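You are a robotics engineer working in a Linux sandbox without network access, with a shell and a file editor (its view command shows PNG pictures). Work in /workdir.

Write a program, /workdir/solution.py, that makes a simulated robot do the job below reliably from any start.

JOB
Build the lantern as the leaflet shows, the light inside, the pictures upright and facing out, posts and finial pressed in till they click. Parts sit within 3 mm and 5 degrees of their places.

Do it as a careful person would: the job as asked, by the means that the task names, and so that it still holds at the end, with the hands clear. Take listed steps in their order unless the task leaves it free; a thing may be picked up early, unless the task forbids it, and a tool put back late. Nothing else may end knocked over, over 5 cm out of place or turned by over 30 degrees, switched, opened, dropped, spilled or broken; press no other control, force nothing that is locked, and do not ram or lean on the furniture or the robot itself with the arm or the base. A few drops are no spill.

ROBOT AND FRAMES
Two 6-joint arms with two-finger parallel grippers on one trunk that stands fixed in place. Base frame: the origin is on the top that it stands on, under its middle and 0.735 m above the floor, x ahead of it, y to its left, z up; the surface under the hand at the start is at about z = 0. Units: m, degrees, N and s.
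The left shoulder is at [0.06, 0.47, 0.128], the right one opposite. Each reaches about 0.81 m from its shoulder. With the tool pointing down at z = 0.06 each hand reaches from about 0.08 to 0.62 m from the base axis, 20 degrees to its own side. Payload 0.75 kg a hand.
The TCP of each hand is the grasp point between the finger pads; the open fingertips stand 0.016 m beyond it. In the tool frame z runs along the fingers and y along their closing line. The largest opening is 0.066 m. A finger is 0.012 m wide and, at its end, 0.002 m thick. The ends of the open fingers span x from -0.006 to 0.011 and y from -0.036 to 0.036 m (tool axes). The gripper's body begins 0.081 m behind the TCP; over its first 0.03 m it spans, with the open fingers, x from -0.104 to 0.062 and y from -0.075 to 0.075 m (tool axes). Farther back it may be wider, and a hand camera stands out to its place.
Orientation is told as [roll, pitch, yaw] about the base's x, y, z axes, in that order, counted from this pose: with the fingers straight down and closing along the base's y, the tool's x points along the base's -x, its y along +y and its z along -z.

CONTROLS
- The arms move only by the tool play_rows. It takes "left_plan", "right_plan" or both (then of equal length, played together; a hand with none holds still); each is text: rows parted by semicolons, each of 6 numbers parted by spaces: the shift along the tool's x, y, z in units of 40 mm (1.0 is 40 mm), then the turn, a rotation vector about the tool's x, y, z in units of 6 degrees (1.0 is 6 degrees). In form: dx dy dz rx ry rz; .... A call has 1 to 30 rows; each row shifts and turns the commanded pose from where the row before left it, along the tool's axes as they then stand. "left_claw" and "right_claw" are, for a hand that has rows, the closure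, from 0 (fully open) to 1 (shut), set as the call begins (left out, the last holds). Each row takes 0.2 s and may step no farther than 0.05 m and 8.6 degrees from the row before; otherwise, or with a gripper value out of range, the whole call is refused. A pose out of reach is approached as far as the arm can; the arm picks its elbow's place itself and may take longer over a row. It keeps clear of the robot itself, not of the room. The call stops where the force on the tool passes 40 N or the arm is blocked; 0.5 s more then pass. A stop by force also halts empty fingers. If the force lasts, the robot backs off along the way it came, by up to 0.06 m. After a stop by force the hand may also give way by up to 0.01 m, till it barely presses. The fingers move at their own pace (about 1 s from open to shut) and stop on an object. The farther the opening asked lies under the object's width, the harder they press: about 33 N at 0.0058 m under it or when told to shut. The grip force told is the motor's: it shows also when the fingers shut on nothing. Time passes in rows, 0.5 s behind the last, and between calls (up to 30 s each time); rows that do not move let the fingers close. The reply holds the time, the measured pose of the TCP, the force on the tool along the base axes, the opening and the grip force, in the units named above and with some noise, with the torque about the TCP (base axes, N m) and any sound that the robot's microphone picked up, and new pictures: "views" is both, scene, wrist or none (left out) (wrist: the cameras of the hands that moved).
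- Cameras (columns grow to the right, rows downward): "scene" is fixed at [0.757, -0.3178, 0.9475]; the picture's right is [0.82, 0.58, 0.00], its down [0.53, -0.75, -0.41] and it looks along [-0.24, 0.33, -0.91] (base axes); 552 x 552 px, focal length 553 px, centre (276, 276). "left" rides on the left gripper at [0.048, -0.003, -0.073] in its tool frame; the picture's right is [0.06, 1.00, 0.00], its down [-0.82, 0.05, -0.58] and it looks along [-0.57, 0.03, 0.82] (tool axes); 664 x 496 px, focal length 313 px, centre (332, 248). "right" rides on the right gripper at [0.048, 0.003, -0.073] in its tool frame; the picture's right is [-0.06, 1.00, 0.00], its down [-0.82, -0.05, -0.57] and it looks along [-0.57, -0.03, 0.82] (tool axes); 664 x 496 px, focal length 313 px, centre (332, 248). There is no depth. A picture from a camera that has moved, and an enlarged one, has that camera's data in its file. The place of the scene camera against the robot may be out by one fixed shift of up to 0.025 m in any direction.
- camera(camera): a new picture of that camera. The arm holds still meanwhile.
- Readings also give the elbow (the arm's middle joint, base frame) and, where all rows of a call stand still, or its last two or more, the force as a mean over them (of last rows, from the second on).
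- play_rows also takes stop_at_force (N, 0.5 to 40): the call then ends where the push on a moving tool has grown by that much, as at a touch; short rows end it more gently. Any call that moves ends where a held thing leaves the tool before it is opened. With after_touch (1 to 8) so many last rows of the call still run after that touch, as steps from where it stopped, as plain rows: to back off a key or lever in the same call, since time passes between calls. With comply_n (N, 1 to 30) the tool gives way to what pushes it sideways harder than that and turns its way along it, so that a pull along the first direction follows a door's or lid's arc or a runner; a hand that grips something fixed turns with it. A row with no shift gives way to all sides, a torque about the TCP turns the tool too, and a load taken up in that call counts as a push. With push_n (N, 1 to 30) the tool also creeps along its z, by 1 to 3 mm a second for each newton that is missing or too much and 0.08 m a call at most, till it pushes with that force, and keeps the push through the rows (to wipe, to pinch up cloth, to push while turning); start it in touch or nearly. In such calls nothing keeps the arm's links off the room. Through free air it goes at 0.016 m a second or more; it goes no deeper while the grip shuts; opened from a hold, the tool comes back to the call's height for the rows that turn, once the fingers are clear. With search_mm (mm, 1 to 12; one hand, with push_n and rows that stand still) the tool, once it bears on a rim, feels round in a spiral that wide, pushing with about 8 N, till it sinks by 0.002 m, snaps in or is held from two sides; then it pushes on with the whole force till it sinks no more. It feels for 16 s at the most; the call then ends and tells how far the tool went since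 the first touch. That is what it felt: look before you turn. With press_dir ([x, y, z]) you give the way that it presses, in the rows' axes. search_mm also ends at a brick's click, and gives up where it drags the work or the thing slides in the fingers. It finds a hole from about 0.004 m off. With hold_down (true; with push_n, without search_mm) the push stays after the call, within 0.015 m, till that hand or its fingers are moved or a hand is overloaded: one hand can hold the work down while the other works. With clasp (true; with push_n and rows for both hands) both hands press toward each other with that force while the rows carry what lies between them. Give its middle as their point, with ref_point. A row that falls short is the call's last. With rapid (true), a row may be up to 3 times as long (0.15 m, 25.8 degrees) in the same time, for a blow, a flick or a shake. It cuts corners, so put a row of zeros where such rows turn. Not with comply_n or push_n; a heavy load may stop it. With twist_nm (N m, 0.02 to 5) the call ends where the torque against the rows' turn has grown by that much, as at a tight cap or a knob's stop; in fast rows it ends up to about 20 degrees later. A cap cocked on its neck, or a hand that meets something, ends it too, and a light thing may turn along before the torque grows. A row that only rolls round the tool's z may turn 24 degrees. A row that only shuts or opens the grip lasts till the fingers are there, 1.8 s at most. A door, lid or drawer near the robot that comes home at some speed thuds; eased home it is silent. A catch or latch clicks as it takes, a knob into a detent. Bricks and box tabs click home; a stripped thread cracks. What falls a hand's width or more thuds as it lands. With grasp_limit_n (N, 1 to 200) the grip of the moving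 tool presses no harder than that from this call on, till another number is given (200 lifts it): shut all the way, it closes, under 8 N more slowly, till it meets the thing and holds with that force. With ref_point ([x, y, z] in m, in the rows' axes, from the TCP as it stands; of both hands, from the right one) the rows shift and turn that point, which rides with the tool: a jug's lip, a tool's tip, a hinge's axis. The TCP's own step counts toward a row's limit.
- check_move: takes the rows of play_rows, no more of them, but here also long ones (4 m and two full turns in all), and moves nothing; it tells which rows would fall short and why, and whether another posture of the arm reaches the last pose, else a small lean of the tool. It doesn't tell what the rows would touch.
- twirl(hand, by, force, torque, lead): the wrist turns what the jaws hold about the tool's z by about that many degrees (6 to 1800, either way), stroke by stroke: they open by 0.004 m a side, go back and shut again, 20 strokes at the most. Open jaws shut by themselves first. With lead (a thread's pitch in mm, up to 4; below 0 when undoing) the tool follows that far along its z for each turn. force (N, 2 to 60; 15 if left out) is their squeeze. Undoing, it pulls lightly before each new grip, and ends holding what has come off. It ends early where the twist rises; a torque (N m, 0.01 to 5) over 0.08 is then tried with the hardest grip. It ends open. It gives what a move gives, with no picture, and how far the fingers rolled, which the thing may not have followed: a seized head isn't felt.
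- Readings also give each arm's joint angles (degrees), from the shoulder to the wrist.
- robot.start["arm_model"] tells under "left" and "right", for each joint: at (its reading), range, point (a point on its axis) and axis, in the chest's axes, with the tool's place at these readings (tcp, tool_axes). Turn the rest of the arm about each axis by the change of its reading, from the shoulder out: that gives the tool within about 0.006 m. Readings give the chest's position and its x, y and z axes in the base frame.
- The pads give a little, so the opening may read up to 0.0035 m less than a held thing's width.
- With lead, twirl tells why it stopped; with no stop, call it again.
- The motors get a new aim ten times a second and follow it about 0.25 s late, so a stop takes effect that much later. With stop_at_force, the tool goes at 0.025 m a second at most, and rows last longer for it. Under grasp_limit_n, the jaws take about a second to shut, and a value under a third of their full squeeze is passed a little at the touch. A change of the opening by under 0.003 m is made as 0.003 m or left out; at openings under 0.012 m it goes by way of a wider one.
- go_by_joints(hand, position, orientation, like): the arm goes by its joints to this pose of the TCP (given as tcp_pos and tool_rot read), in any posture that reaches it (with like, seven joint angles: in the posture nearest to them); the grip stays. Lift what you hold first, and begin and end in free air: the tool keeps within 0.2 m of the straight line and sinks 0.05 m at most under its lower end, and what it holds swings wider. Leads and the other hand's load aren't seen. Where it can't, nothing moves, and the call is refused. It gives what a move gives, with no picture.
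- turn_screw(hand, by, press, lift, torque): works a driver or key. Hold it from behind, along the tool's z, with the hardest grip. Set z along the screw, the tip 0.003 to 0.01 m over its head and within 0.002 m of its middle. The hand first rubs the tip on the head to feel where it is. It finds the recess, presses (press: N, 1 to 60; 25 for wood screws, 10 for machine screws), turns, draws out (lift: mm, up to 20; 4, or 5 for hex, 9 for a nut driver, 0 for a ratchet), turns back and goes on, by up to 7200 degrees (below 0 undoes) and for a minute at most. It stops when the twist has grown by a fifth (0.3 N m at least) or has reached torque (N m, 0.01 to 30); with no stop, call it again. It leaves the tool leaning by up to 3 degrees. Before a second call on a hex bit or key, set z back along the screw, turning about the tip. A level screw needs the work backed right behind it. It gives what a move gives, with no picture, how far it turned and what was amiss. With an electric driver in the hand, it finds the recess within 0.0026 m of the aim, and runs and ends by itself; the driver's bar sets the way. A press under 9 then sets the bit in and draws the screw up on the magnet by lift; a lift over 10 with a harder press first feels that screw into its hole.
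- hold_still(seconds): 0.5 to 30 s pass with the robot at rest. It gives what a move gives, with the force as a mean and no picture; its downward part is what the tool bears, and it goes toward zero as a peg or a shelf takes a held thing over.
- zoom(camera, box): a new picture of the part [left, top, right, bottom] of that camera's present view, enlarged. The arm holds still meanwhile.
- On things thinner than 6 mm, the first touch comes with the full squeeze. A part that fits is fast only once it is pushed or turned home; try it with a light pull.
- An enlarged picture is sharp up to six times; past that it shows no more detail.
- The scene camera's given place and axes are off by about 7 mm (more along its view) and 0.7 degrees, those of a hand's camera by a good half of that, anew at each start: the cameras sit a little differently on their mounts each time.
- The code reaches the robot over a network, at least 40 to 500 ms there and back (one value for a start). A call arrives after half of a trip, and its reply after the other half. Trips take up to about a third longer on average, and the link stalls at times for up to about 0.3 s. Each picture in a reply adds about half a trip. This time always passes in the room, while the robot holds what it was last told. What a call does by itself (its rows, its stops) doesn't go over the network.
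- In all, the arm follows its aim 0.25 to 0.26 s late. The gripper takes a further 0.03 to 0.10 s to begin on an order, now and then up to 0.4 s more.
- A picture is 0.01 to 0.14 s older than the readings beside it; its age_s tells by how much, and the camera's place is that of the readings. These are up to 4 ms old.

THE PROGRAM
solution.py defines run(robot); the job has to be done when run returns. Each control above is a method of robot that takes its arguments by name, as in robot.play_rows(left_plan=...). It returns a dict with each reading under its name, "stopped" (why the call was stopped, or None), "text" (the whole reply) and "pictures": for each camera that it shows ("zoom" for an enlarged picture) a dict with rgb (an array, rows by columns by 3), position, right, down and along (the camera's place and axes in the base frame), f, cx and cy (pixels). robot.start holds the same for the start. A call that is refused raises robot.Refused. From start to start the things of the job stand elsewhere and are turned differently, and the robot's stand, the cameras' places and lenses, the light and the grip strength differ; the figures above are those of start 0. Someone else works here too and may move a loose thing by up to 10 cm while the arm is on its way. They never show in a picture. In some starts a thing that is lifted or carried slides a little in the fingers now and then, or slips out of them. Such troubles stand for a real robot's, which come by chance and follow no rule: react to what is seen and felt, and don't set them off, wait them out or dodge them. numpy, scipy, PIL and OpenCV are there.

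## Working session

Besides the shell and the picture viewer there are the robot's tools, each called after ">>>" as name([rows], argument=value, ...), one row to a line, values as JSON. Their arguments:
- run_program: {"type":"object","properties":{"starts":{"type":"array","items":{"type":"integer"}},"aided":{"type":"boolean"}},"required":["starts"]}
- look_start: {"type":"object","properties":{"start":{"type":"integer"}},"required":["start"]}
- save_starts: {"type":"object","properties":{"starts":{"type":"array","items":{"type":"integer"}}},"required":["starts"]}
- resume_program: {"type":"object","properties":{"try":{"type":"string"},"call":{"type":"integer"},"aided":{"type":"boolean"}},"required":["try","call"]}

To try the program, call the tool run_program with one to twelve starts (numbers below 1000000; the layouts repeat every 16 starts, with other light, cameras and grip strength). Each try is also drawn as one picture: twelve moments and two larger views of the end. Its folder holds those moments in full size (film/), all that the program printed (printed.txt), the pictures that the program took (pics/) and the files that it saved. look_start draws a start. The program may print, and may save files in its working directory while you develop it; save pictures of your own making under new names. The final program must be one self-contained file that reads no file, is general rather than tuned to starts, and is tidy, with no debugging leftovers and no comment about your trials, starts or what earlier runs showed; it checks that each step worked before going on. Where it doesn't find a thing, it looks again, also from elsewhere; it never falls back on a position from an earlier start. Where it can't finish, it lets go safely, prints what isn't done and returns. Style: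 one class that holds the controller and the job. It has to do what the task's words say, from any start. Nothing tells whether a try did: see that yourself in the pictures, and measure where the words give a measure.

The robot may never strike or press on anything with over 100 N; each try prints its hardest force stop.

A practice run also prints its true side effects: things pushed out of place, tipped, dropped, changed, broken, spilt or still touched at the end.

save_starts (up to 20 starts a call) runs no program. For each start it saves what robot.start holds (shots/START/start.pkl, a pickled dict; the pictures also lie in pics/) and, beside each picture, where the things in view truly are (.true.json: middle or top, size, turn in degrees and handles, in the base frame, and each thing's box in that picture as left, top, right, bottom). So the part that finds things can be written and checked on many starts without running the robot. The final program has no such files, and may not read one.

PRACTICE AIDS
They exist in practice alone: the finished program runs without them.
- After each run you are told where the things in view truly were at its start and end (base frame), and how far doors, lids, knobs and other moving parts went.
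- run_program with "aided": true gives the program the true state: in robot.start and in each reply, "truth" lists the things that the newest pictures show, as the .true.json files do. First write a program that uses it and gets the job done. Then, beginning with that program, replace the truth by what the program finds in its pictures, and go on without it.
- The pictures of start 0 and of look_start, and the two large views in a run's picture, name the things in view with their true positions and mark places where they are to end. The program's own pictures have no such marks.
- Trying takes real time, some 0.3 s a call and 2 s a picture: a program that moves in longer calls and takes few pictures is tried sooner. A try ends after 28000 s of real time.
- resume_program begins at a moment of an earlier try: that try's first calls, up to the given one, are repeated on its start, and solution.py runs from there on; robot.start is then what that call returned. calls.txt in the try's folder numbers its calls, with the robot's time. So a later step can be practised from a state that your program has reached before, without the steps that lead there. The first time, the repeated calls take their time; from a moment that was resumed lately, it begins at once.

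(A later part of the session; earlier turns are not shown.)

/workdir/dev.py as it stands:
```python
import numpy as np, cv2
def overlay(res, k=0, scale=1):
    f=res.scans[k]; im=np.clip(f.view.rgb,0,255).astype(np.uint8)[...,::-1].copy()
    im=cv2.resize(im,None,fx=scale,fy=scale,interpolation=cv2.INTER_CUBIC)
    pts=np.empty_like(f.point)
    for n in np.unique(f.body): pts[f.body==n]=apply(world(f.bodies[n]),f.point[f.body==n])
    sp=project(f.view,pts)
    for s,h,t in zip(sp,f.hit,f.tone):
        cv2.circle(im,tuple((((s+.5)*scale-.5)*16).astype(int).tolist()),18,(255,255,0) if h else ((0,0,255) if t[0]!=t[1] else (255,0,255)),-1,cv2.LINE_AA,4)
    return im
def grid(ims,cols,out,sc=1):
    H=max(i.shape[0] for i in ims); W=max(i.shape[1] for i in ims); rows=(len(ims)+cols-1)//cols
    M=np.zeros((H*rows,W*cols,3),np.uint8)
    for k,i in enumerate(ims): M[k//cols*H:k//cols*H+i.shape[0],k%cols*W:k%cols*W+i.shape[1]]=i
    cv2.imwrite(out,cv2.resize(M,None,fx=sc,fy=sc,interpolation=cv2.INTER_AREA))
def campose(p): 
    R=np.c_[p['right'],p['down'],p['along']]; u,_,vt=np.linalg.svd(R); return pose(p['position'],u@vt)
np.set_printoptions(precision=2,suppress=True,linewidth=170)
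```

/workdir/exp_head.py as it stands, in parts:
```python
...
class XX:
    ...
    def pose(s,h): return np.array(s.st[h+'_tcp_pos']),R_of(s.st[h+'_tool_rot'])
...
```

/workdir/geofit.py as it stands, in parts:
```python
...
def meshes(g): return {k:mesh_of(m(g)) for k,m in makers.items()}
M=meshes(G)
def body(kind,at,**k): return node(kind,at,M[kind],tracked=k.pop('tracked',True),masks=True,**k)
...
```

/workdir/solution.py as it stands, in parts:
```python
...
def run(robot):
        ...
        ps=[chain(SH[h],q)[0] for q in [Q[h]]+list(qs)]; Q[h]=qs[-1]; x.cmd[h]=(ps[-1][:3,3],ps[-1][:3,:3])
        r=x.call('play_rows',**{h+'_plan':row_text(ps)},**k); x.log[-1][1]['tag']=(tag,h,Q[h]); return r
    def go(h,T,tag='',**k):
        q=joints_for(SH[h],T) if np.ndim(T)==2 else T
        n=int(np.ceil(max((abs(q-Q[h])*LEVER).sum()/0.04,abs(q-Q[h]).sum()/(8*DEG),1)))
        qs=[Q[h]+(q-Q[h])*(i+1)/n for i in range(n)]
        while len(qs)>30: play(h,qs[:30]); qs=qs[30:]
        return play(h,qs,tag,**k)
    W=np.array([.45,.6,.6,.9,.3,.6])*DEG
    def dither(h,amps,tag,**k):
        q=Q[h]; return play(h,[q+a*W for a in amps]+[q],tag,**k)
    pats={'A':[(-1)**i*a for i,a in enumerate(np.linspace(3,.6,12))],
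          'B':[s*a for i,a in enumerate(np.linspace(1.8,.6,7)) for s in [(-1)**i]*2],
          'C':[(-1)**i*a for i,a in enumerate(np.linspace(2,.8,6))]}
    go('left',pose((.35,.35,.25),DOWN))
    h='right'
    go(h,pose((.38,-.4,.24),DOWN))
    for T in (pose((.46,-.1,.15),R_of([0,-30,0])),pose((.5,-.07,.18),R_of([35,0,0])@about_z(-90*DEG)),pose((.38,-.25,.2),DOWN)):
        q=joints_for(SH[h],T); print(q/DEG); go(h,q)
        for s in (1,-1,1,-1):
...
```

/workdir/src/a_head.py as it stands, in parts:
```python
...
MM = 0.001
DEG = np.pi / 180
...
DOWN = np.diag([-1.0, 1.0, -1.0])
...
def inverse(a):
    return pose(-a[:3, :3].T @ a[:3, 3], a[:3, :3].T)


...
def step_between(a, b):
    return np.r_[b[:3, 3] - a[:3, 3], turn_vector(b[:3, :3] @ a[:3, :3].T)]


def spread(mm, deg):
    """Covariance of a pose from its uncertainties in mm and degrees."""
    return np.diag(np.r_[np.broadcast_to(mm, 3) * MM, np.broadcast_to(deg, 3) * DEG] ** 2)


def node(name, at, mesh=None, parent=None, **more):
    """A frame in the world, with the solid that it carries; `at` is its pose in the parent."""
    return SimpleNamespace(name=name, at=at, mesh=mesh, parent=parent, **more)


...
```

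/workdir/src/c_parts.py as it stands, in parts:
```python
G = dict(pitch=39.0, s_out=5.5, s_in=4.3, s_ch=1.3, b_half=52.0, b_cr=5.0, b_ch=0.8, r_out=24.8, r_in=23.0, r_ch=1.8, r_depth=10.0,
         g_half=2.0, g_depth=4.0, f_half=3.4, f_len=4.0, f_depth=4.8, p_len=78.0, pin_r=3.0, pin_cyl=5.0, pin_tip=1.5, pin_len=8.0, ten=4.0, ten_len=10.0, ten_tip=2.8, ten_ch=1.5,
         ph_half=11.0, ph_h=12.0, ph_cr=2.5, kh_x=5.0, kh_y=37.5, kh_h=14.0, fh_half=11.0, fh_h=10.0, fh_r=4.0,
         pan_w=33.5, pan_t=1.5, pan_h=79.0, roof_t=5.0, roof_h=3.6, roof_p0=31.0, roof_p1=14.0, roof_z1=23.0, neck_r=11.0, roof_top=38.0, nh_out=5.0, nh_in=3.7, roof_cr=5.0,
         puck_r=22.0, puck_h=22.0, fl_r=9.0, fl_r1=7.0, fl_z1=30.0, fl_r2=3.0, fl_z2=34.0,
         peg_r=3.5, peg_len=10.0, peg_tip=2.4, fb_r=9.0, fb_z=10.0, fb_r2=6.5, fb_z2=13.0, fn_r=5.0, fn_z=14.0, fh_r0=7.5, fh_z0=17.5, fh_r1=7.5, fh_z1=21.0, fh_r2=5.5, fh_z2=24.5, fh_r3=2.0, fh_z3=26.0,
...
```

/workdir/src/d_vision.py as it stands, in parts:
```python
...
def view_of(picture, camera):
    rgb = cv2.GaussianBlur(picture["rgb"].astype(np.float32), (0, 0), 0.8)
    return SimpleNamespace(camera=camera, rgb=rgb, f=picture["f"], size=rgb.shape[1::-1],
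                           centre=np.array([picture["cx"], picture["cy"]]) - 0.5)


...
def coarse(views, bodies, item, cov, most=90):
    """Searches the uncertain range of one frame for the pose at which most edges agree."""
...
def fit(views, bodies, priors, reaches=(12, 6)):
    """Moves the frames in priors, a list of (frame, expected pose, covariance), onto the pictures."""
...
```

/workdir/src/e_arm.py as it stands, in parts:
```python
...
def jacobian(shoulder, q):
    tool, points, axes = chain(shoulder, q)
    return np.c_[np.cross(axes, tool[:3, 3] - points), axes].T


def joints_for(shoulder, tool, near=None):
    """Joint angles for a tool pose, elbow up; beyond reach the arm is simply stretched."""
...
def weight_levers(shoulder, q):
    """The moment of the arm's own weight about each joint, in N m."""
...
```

>>> run_program(starts=[2])

```text
start 2: the program crashed; ended at 29 s after 14 calls; force stops 0; side effects: none; picture: runs/009_start2/film.png
truly, at the start (base frame, m): light puck middle [0.638, -0.032, 0.023], turned -43.0 degrees; picture panel middle [0.557, 0.058, 0.051], turned 90.0 degrees; picture panel middle [0.557, 0.16, 0.051], turned 90.0 degrees; picture panel middle [0.472, 0.058, 0.051], turned 90.0 degrees; picture panel middle [0.472, 0.16, 0.051], turned 90.0 degrees; lantern roof middle [0.38, -0.265, 0.03], turned 90.0 degrees; corner post middle [0.555, -0.195, 0.061], turned 90.0 degrees; corner post middle [0.555, -0.265, 0.061], turned 90.0 degrees; corner post middle [0.477, -0.195, 0.061], turned 90.0 degrees; corner post middle [0.477, -0.265, 0.061], turned 90.0 degrees; finial middle [0.337, 0.089, 0.02], turned -74.0 degrees; leaflet middle [0.166, -0.08, 0.133], turned 92.0 degrees; lantern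 base middle [0.47, -0.07, 0.02], turned 90.0 degrees; lantern kit board middle [0.47, -0.07, 0.013], turned 90.0 degrees
truly, at the end (base frame, m): light puck middle [0.638, -0.032, 0.023], turned -43.0 degrees; picture panel middle [0.557, 0.058, 0.051], turned 90.0 degrees; picture panel middle [0.557, 0.16, 0.051], turned 90.0 degrees; picture panel middle [0.472, 0.058, 0.051], turned 90.0 degrees; picture panel middle [0.472, 0.16, 0.051], turned 90.0 degrees; lantern roof middle [0.38, -0.265, 0.03], turned 90.0 degrees; corner post middle [0.555, -0.195, 0.061], turned 90.0 degrees; corner post middle [0.555, -0.265, 0.061], turned 90.0 degrees; corner post middle [0.477, -0.195, 0.061], turned 90.0 degrees; corner post middle [0.477, -0.265, 0.061], turned 90.0 degrees; finial middle [0.337, 0.089, 0.02], turned -74.0 degrees; lantern base middle [0.47, -0.07, 0.02], turned 90.0 degrees; lantern kit board middle [0.47, -0.07, 0.013], turned 90.0 degrees; leaflet middle [0.166, -0.08, 0.133], turned 92.0 degrees
[ 50.9644871   24.92124922  74.99817728 -25.92815645  62.65303878
  59.47581652]
Traceback (most recent call last):
  File "solution.py", line 215, in run
    go(h,q+dice.choice([-1,1],6)*1.5*DEG*np.array([1,.7,.7,1,1,1])); go(h,q); dither(h,amps,name,**({'views':'wrist'} if T[0,3]==.46 and name=='B' else {}))
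                                                                              ~~~~~~^^^^^^^^^^^^^^^^^^^^^^^^^^^^^^^^^^^^^^^^^^^^^^^^^^^^^^^^^^^^^^^^^^^^^^^^
  File "solution.py", line 202, in dither
    q=Q[h]; return play(h,[q+a*W for a in amps]+[q],tag,**k)
                   ~~~~^^^^^^^^^^^^^^^^^^^^^^^^^^^^^^^^^^^^^
  File "solution.py", line 193, in play
    r=x.call('play_rows',**{h+'_plan':row_text(ps)},**k); x.log[-1][1]['tag']=(tag,h,Q[h]); return r
  File "solution.py", line 165, in call
    r=getattr(s.robot,n)(**k); s.st.update({a:b for a,b in r.items() if a!='pictures'}); s.pics.update(r.get('pictures',{}))
Refused: row 2 steps farther than a row can; nothing moved
```

```bash
cd /workdir; sed -i 's/W=np.array(\[.45,.6,.6,.9,.3,.6\])/W=np.array([.45,.6,-.6,.9,.3,.6])/; s/np.linspace(3,.6,12)/np.linspace(2.4,.6,12)/' solution.py
```

```text
(no output)
```

>>> run_program(starts=[2])

```text
start 2: the program ran to its end; ended at 339 s after 180 calls; force stops 0; side effects: none; picture: runs/010_start2/film.png
truly, at the start (base frame, m): light puck middle [0.638, -0.032, 0.023], turned -43.0 degrees; picture panel middle [0.557, 0.058, 0.051], turned 90.0 degrees; picture panel middle [0.557, 0.16, 0.051], turned 90.0 degrees; picture panel middle [0.472, 0.058, 0.051], turned 90.0 degrees; picture panel middle [0.472, 0.16, 0.051], turned 90.0 degrees; lantern roof middle [0.38, -0.265, 0.03], turned 90.0 degrees; corner post middle [0.555, -0.195, 0.061], turned 90.0 degrees; corner post middle [0.555, -0.265, 0.061], turned 90.0 degrees; corner post middle [0.477, -0.195, 0.061], turned 90.0 degrees; corner post middle [0.477, -0.265, 0.061], turned 90.0 degrees; finial middle [0.337, 0.089, 0.02], turned -74.0 degrees; leaflet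 middle [0.166, -0.08, 0.133], turned 92.0 degrees; lantern base middle [0.47, -0.07, 0.02], turned 90.0 degrees; lantern kit board middle [0.47, -0.07, 0.013], turned 90.0 degrees
truly, at the end (base frame, m): light puck middle [0.638, -0.032, 0.023], turned -43.0 degrees; picture panel middle [0.557, 0.058, 0.051], turned 90.0 degrees; picture panel middle [0.557, 0.16, 0.051], turned 90.0 degrees; picture panel middle [0.472, 0.058, 0.051], turned 90.0 degrees; picture panel middle [0.472, 0.16, 0.051], turned 90.0 degrees; lantern roof middle [0.38, -0.265, 0.03], turned 90.0 degrees; corner post middle [0.555, -0.195, 0.061], turned 90.0 degrees; corner post middle [0.555, -0.265, 0.061], turned 90.0 degrees; corner post middle [0.477, -0.195, 0.061], turned 90.0 degrees; corner post middle [0.477, -0.265, 0.061], turned 90.0 degrees; finial middle [0.337, 0.089, 0.02], turned -74.0 degrees; lantern base middle [0.47, -0.07, 0.02], turned 90.0 degrees; lantern kit board middle [0.47, -0.07, 0.013], turned 90.0 degrees; leaflet middle [0.166, -0.08, 0.133], turned 92.0 degrees
[ 50.9644871   24.92124922  74.99817728 -25.92815645  62.65303878
  59.47581652]
[ 32.95834049  35.89495381  52.5998112   30.19506659  73.11708462
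 -61.2296885 ]
[34.50852299  5.61228741 88.36229061  0.         86.02542197 34.50852299]
```

```bash
cd /workdir; cat > t4.py <<'E'
exec(open('geofit.py').read()); exec(open('src/e_arm.py').read())
G.update(bw_x=149.8,bw_y=299.5,bw_z=3.5,bm_x=146.5,bm_y=297.); M.update(meshes(G))
for b in B: b.mesh=M[b.name]
B=[b for b in B if b.name not in('puck','finial')]
SH={'left':np.array([0.06,0.47,0.1281]),'right':np.array([0.06,-0.47,0.1281])}
def Tof(st,c): return pose(st[c+'_tcp_pos'],Rotation.from_euler('xyz',st[c+'_tool_rot'],degrees=True).as_matrix()@DOWN)
L=pickle.load(open('runs/010_start2/log.pkl','rb'))
acc={}
for n,k,st,cmd,pics in L:
    if 'tag' not in k: continue
    tag,h,q=k['tag']
    if tag in('','claw','obs'):
        if tag: print(tag,st['right_finger_gap'],end='; ')
        continue
    T=Tof(st,h); e=(joints_for(SH[h],T)-q)/DEG
    acc.setdefault((tuple(np.round(q/DEG).tolist()),tag),[]).append(np.r_[e,(T[:3,3]-cmd[h][0])/MM])
    if pics:
        p=pics[h]; tool=node('t',T.copy()); cam=node('c',inverse(T)@campose(p),parent=tool); v=view_of(p,cam); cov=spread(8,3)
        F=[body('fl',pose((0,.033,0)),parent=tool,tracked=False),body('fr',pose((0,-.033,0)),parent=tool,tracked=False)]
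        coarse([v],B+F,tool,cov); r=fit([v],B+F,[(tool,T,cov)]); d=step_between(T,tool.at)
        print(tag,'true-read',d[:3]/MM,d[3:]/DEG,np.linalg.solve(jacobian(SH[h],q),d)/DEG)
print()
for (q,tag),v in acc.items():
    v=np.array(v)
    if tag=='edge1': print(q,weight_levers(SH['right'],np.array(q)*DEG))
    print('  ',tag,v.mean(0),v.std(0))
E
python3 t4.py
```

```text
edge1 true-read [ 9.52  3.97 -3.94] [ 1.13 -0.05 -0.57] [-0.76  1.61 -1.81  0.61 -0.77  0.04]
edge-1 true-read [ 8.2   4.98 -4.65] [ 1.42  0.16 -0.78] [-0.66  1.61 -1.75  0.85 -0.79  0.37]
edge1 true-read [ 9.58  3.82 -3.94] [ 1.15 -0.12 -0.57] [-0.76  1.56 -1.71  0.54 -0.86  0.1 ]
edge-1 true-read [ 8.43  4.5  -4.32] [ 1.35  0.17 -0.73] [-0.71  1.58 -1.76  0.87 -0.74  0.22]
B true-read [ 8.85  4.51 -4.15] [ 1.25  0.02 -0.65] [-0.69  1.6  -1.78  0.69 -0.78  0.2 ]
B true-read [ 8.55  4.26 -4.43] [ 1.21  0.07 -0.66] [-0.68  1.57 -1.7   0.7  -0.76  0.22]
B true-read [ 8.79  4.56 -4.22] [ 1.26  0.03 -0.65] [-0.69  1.6  -1.77  0.7  -0.79  0.21]
B true-read [ 8.91  4.41 -4.03] [ 1.23  0.05 -0.67] [-0.71  1.61 -1.83  0.72 -0.71  0.17]
B true-read [ 8.82  4.43 -4.15] [ 1.25  0.06 -0.67] [-0.7   1.6  -1.8   0.73 -0.74  0.18]
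claw 0.0661; claw 0.04; claw 0.02; claw 0.0; claw 0.0259; obs 0.0259; obs 0.0259; obs 0.0259; 
(51.0, 25.0, 75.0, -26.0, 63.0, 59.0) [ 0.    7.15  3.64  0.29  0.19 -0.  ]
   edge1 [ -0.01   0.65   0.99  -1.23   0.17   0.17   0.25  -5.4  -10.7 ] [0.07 0.11 0.1  0.11 0.01 0.11 0.45 0.   0.6 ]
   edge-1 [  0.31   2.5   -0.49  -0.87   0.72   0.74   0.5    0.6  -19.85] [0.07 0.03 0.19 0.16 0.05 0.2  0.5  0.2  0.65]
   A [  0.08   1.36   0.51  -1.11   0.34   0.3    0.46  -3.5  -14.7 ] [0.12 0.09 0.17 0.12 0.13 0.1  0.89 0.6  0.59]
   B [  0.1    1.28   0.32  -0.83   0.52   0.41  -0.08  -2.94 -13.34] [0.1  0.18 0.24 0.13 0.07 0.22 1.35 0.62 1.18]
   C [ -0.14   1.27   0.38  -1.07   0.34  -0.03   2.08  -4.56 -13.1 ] [0.08 0.21 0.28 0.13 0.18 0.13 0.84 1.45 1.38]
(33.0, 36.0, 53.0, 30.0, 73.0, -61.0) [ 0.    8.03  3.68 -0.35  0.2   0.  ]
   edge1 [-0.36  1.02 -0.66 -1.56  0.82 -0.02  4.7  -6.25 -9.6 ] [0.07 0.01 0.09 0.   0.12 0.08 0.3  0.55 0.6 ]
   edge-1 [  0.09   2.52  -1.46  -1.33   1.12   0.81   3.05  -0.85 -19.95] [0.02 0.11 0.18 0.05 0.12 0.14 0.75 0.55 0.05]
   A [ -0.08   1.73  -0.88  -1.56   0.98   0.33   3.24  -3.7  -15.62] [0.08 0.2  0.28 0.14 0.14 0.21 0.7  0.64 3.46]
   B [ -0.13   1.55  -0.57  -1.19   0.88   0.31   2.46  -3.64 -15.04] [0.06 0.29 0.69 0.15 0.58 0.25 0.39 0.77 4.07]
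   C [ -0.22   1.6   -0.71  -1.5    0.81   0.08   4.18  -4.78 -15.2 ] [0.07 0.25 0.5  0.09 0.43 0.1  0.79 0.58 4.32]
(35.0, 6.0, 88.0, 0.0, 86.0, 35.0) [0.   5.27 3.51 0.04 0.06 0.  ]
   edge1 [-0.43  0.16  0.64 -1.36  0.05 -0.62  2.25 -7.7  -4.35] [0.   0.12 0.2  0.05 0.18 0.1  0.35 0.   0.25]
   edge-1 [ 0.27  1.44 -0.58 -1.16  0.62  0.44  2.75 -0.8  -6.7 ] [0.02 0.1  0.1  0.   0.02 0.08 0.25 0.   1.2 ]
   A [-0.14  0.93 -0.02 -1.28  0.38 -0.05  2.96 -4.52 -6.14] [0.08 0.12 0.25 0.04 0.19 0.04 1.03 0.44 0.76]
   B [-0.15  0.73 -0.06 -1.03  0.6   0.06  1.78 -4.32 -4.54] [0.11 0.1  0.13 0.09 0.2  0.15 1.05 0.48 0.45]
   C [-0.    0.73 -0.13 -1.29  0.39  0.11  2.6  -3.7  -4.18] [0.1  0.08 0.11 0.05 0.06 0.12 0.49 0.55 0.93]
```

```bash
cd /workdir && ls -la . src && cat src/a_head.py src/b_mesh.py
```

```text
.:
total 96
drwxr-xr-x  8 agent agent 4096 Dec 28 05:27 .
drwxr-xr-x 22 root  root  4096 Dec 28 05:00 ..
-rw-r--r--  1 agent agent 1485 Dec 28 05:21 G.json
-rw-r--r--  1 agent agent 2909 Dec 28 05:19 ba.py
-rw-r--r--  1 agent agent 1103 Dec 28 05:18 dev.py
-rw-r--r--  1 agent agent 1992 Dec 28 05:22 exp_head.py
-rw-r--r--  1 agent agent 2036 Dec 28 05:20 geofit.py
-rw-r--r--  1 agent agent 1006 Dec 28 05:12 kin.py
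-rw-r--r--  1 agent agent  603 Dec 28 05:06 mont.py
drwxr-xr-x  2 agent agent 4096 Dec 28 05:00 pics
drwxr-xr-x 12 agent agent 4096 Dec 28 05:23 runs
drwxr-xr-x 18 agent agent 4096 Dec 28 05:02 shots
-rw-r--r--  1 agent agent 9511 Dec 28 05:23 solution.py
drwxr-xr-x  2 agent agent 4096 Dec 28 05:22 src
drwxr-xr-x  3 agent agent 4096 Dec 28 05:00 start0
-rw-r--r--  1 agent agent  426 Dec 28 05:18 t1.py
-rw-r--r--  1 agent agent 1287 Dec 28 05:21 t2.py
-rw-r--r--  1 agent agent 1771 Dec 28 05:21 t3.py
-rw-r--r--  1 agent agent 1433 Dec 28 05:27 t4.py
-rw-r--r--  1 agent agent 1047 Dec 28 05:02 tools_m.py
drwxr-xr-x  2 agent agent 4096 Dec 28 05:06 v

src:
total 44
drwxr-xr-x 2 agent agent  4096 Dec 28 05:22 .
drwxr-xr-x 8 agent agent  4096 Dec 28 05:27 ..
-rw-r--r-- 1 agent agent  2116 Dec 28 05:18 a_head.py
-rw-r--r-- 1 agent agent  3054 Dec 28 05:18 b_mesh.py
-rw-r--r-- 1 agent agent  5529 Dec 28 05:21 c_parts.py
-rw-r--r-- 1 agent agent 15506 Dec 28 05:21 d_vision.py
-rw-r--r-- 1 agent agent  2896 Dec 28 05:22 e_arm.py
"""Builds the lantern kit with two soft arms.

Every part has a small solid model. Fitting the edges of these models to the pictures tells
where the parts and the hands truly are; the arms are then steered by what is left to go.
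"""
import itertools
from types import SimpleNamespace

import cv2
import numpy as np
from scipy import ndimage
from scipy.spatial.transform import Rotation

MM = 0.001
DEG = np.pi / 180
HANDS = ("left", "right")
X, Y, Z = np.eye(3)
DOWN = np.diag([-1.0, 1.0, -1.0])


# ---------------------------------------------------------------- poses

def unit(v):
    return np.asarray(v, float) / max(np.linalg.norm(v), 1e-12)


def turn(vector):
    """Rotation matrix of a rotation vector."""
    return cv2.Rodrigues(np.asarray(vector, float))[0]


def turn_vector(rot):
    return Rotation.from_matrix(rot).as_rotvec()


def pose(place=(0, 0, 0), rot=None):
    out = np.eye(4)
    out[:3, 3] = place
    if rot is not None:
        out[:3, :3] = rot
    return out


def inverse(a):
    return pose(-a[:3, :3].T @ a[:3, 3], a[:3, :3].T)


def apply(a, points):
    return np.asarray(points, float) @ a[:3, :3].T + a[:3, 3]


def shifted(a, shift):
    return pose(a[:3, 3] + shift, a[:3, :3])


def nudged(a, step):
    """The pose shifted by step[:3] and turned about its own origin by step[3:]."""
    return pose(a[:3, 3] + step[:3], turn(step[3:]) @ a[:3, :3])


def step_between(a, b):
    return np.r_[b[:3, 3] - a[:3, 3], turn_vector(b[:3, :3] @ a[:3, :3].T)]


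def spread(mm, deg):
    """Covariance of a pose from its uncertainties in mm and degrees."""
    return np.diag(np.r_[np.broadcast_to(mm, 3) * MM, np.broadcast_to(deg, 3) * DEG] ** 2)


def node(name, at, mesh=None, parent=None, **more):
    """A frame in the world, with the solid that it carries; `at` is its pose in the parent."""
    return SimpleNamespace(name=name, at=at, mesh=mesh, parent=parent, **more)


def world(item):
    return item.at if item.parent is None else world(item.parent) @ item.at


def rides_on(item, other):
    return item is not None and (item is other or rides_on(item.parent, other))


# ---------------------------------------------------------------- solid models (mm)

GREEN, HOLE, WHITE, GREY, BLACK, BOARD, WOOD, GOLD, OTHER = range(9)


def ring(points, z, at=(0, 0)):
    points = np.asarray(points, float)
    return np.c_[points + at, np.full(len(points), float(z))]


def circle(radius, sides=24):
    angle = np.arange(sides) * 2 * np.pi / sides
    return radius * np.c_[np.cos(angle), np.sin(angle)]


def oblong(half_x, half_y=None, corner=0.0):
    half = np.array([half_x, half_x if half_y is None else half_y])
    signs = np.array([(1, 1), (-1, 1), (-1, -1), (1, -1)])
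    if not corner:
        return signs * half
    arc = circle(corner, 16)
    return np.array([signs[k] * (half - corner) + arc[(4 * k + i) % 16]
                     for k in range(4) for i in range(5)])


def walls(rings, tone):
    """Faces between rings; rising rings face outward, sinking ones line a pit."""
    return [(tone, [np.array([a[i - 1], a[i], b[i], b[i - 1]])])
            for a, b in zip(rings, rings[1:]) for i in range(len(a))]


def solid(rings, tone, pits=()):
    top = [rings[-1]] + [pit[0] for pit in pits]
    return walls(rings, tone) + [(tone, top), (tone, [rings[0][::-1]])]


def pit(rings, tone):
    """A chamfered mouth in green, then a shaft with a floor."""
    return walls(rings[:2], GREEN) + walls(rings[1:], tone) + [(tone, [rings[-1]])]


def lathe(profile, tone, sides=24, pits=()):
    return solid([ring(circle(r, sides), z) for r, z in profile], tone, pits)


def block(low, high, tone):
    low, high = np.array(low, float), np.array(high, float)
    outline = oblong(*(high - low)[:2] / 2)
    return solid([ring(outline, z, (low + high)[:2] / 2) for z in (low[2], high[2])], tone)


def mesh_of(faces):
    """Indexes the faces' corners and finds each edge with the faces on its two sides."""
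    index, corners, loops, normals, sides = {}, [], [], [], {}
    for number, (_, face) in enumerate(faces):
        loops.append([])
        for loop in face:
            ids = []
            for point in loop:
                key = tuple(np.round(point, 4))
                if key not in index:
                    index[key] = len(corners)
                    corners.append(point)
                ids.append(index[key])
            loops[-1].append(np.array(ids))
            for a, b in zip(ids, ids[1:] + ids[:1]):
                if a != b:
                    sides.setdefault((min(a, b), max(a, b)), []).append(number)
        normals.append(unit(np.cross(face[0], np.roll(face[0], -1, axis=0)).sum(axis=0)))
    corners, normals = np.array(corners) * MM, np.array(normals)
    pairs = np.array([(f[0], f[-1]) for f in sides.values()])
    bend = (normals[pairs[:, 0]] * normals[pairs[:, 1]]).sum(axis=1)
    return SimpleNamespace(
        corners=corners, loops=loops, normals=normals, tones=np.array([f[0] for f in faces]),
        anchors=corners[[loop[0][0] for loop in loops]], edges=np.array(list(sides)), pairs=pairs,
        sharp=(bend < np.cos(33 * DEG)) | (pairs[:, 0] == pairs[:, 1]))
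```

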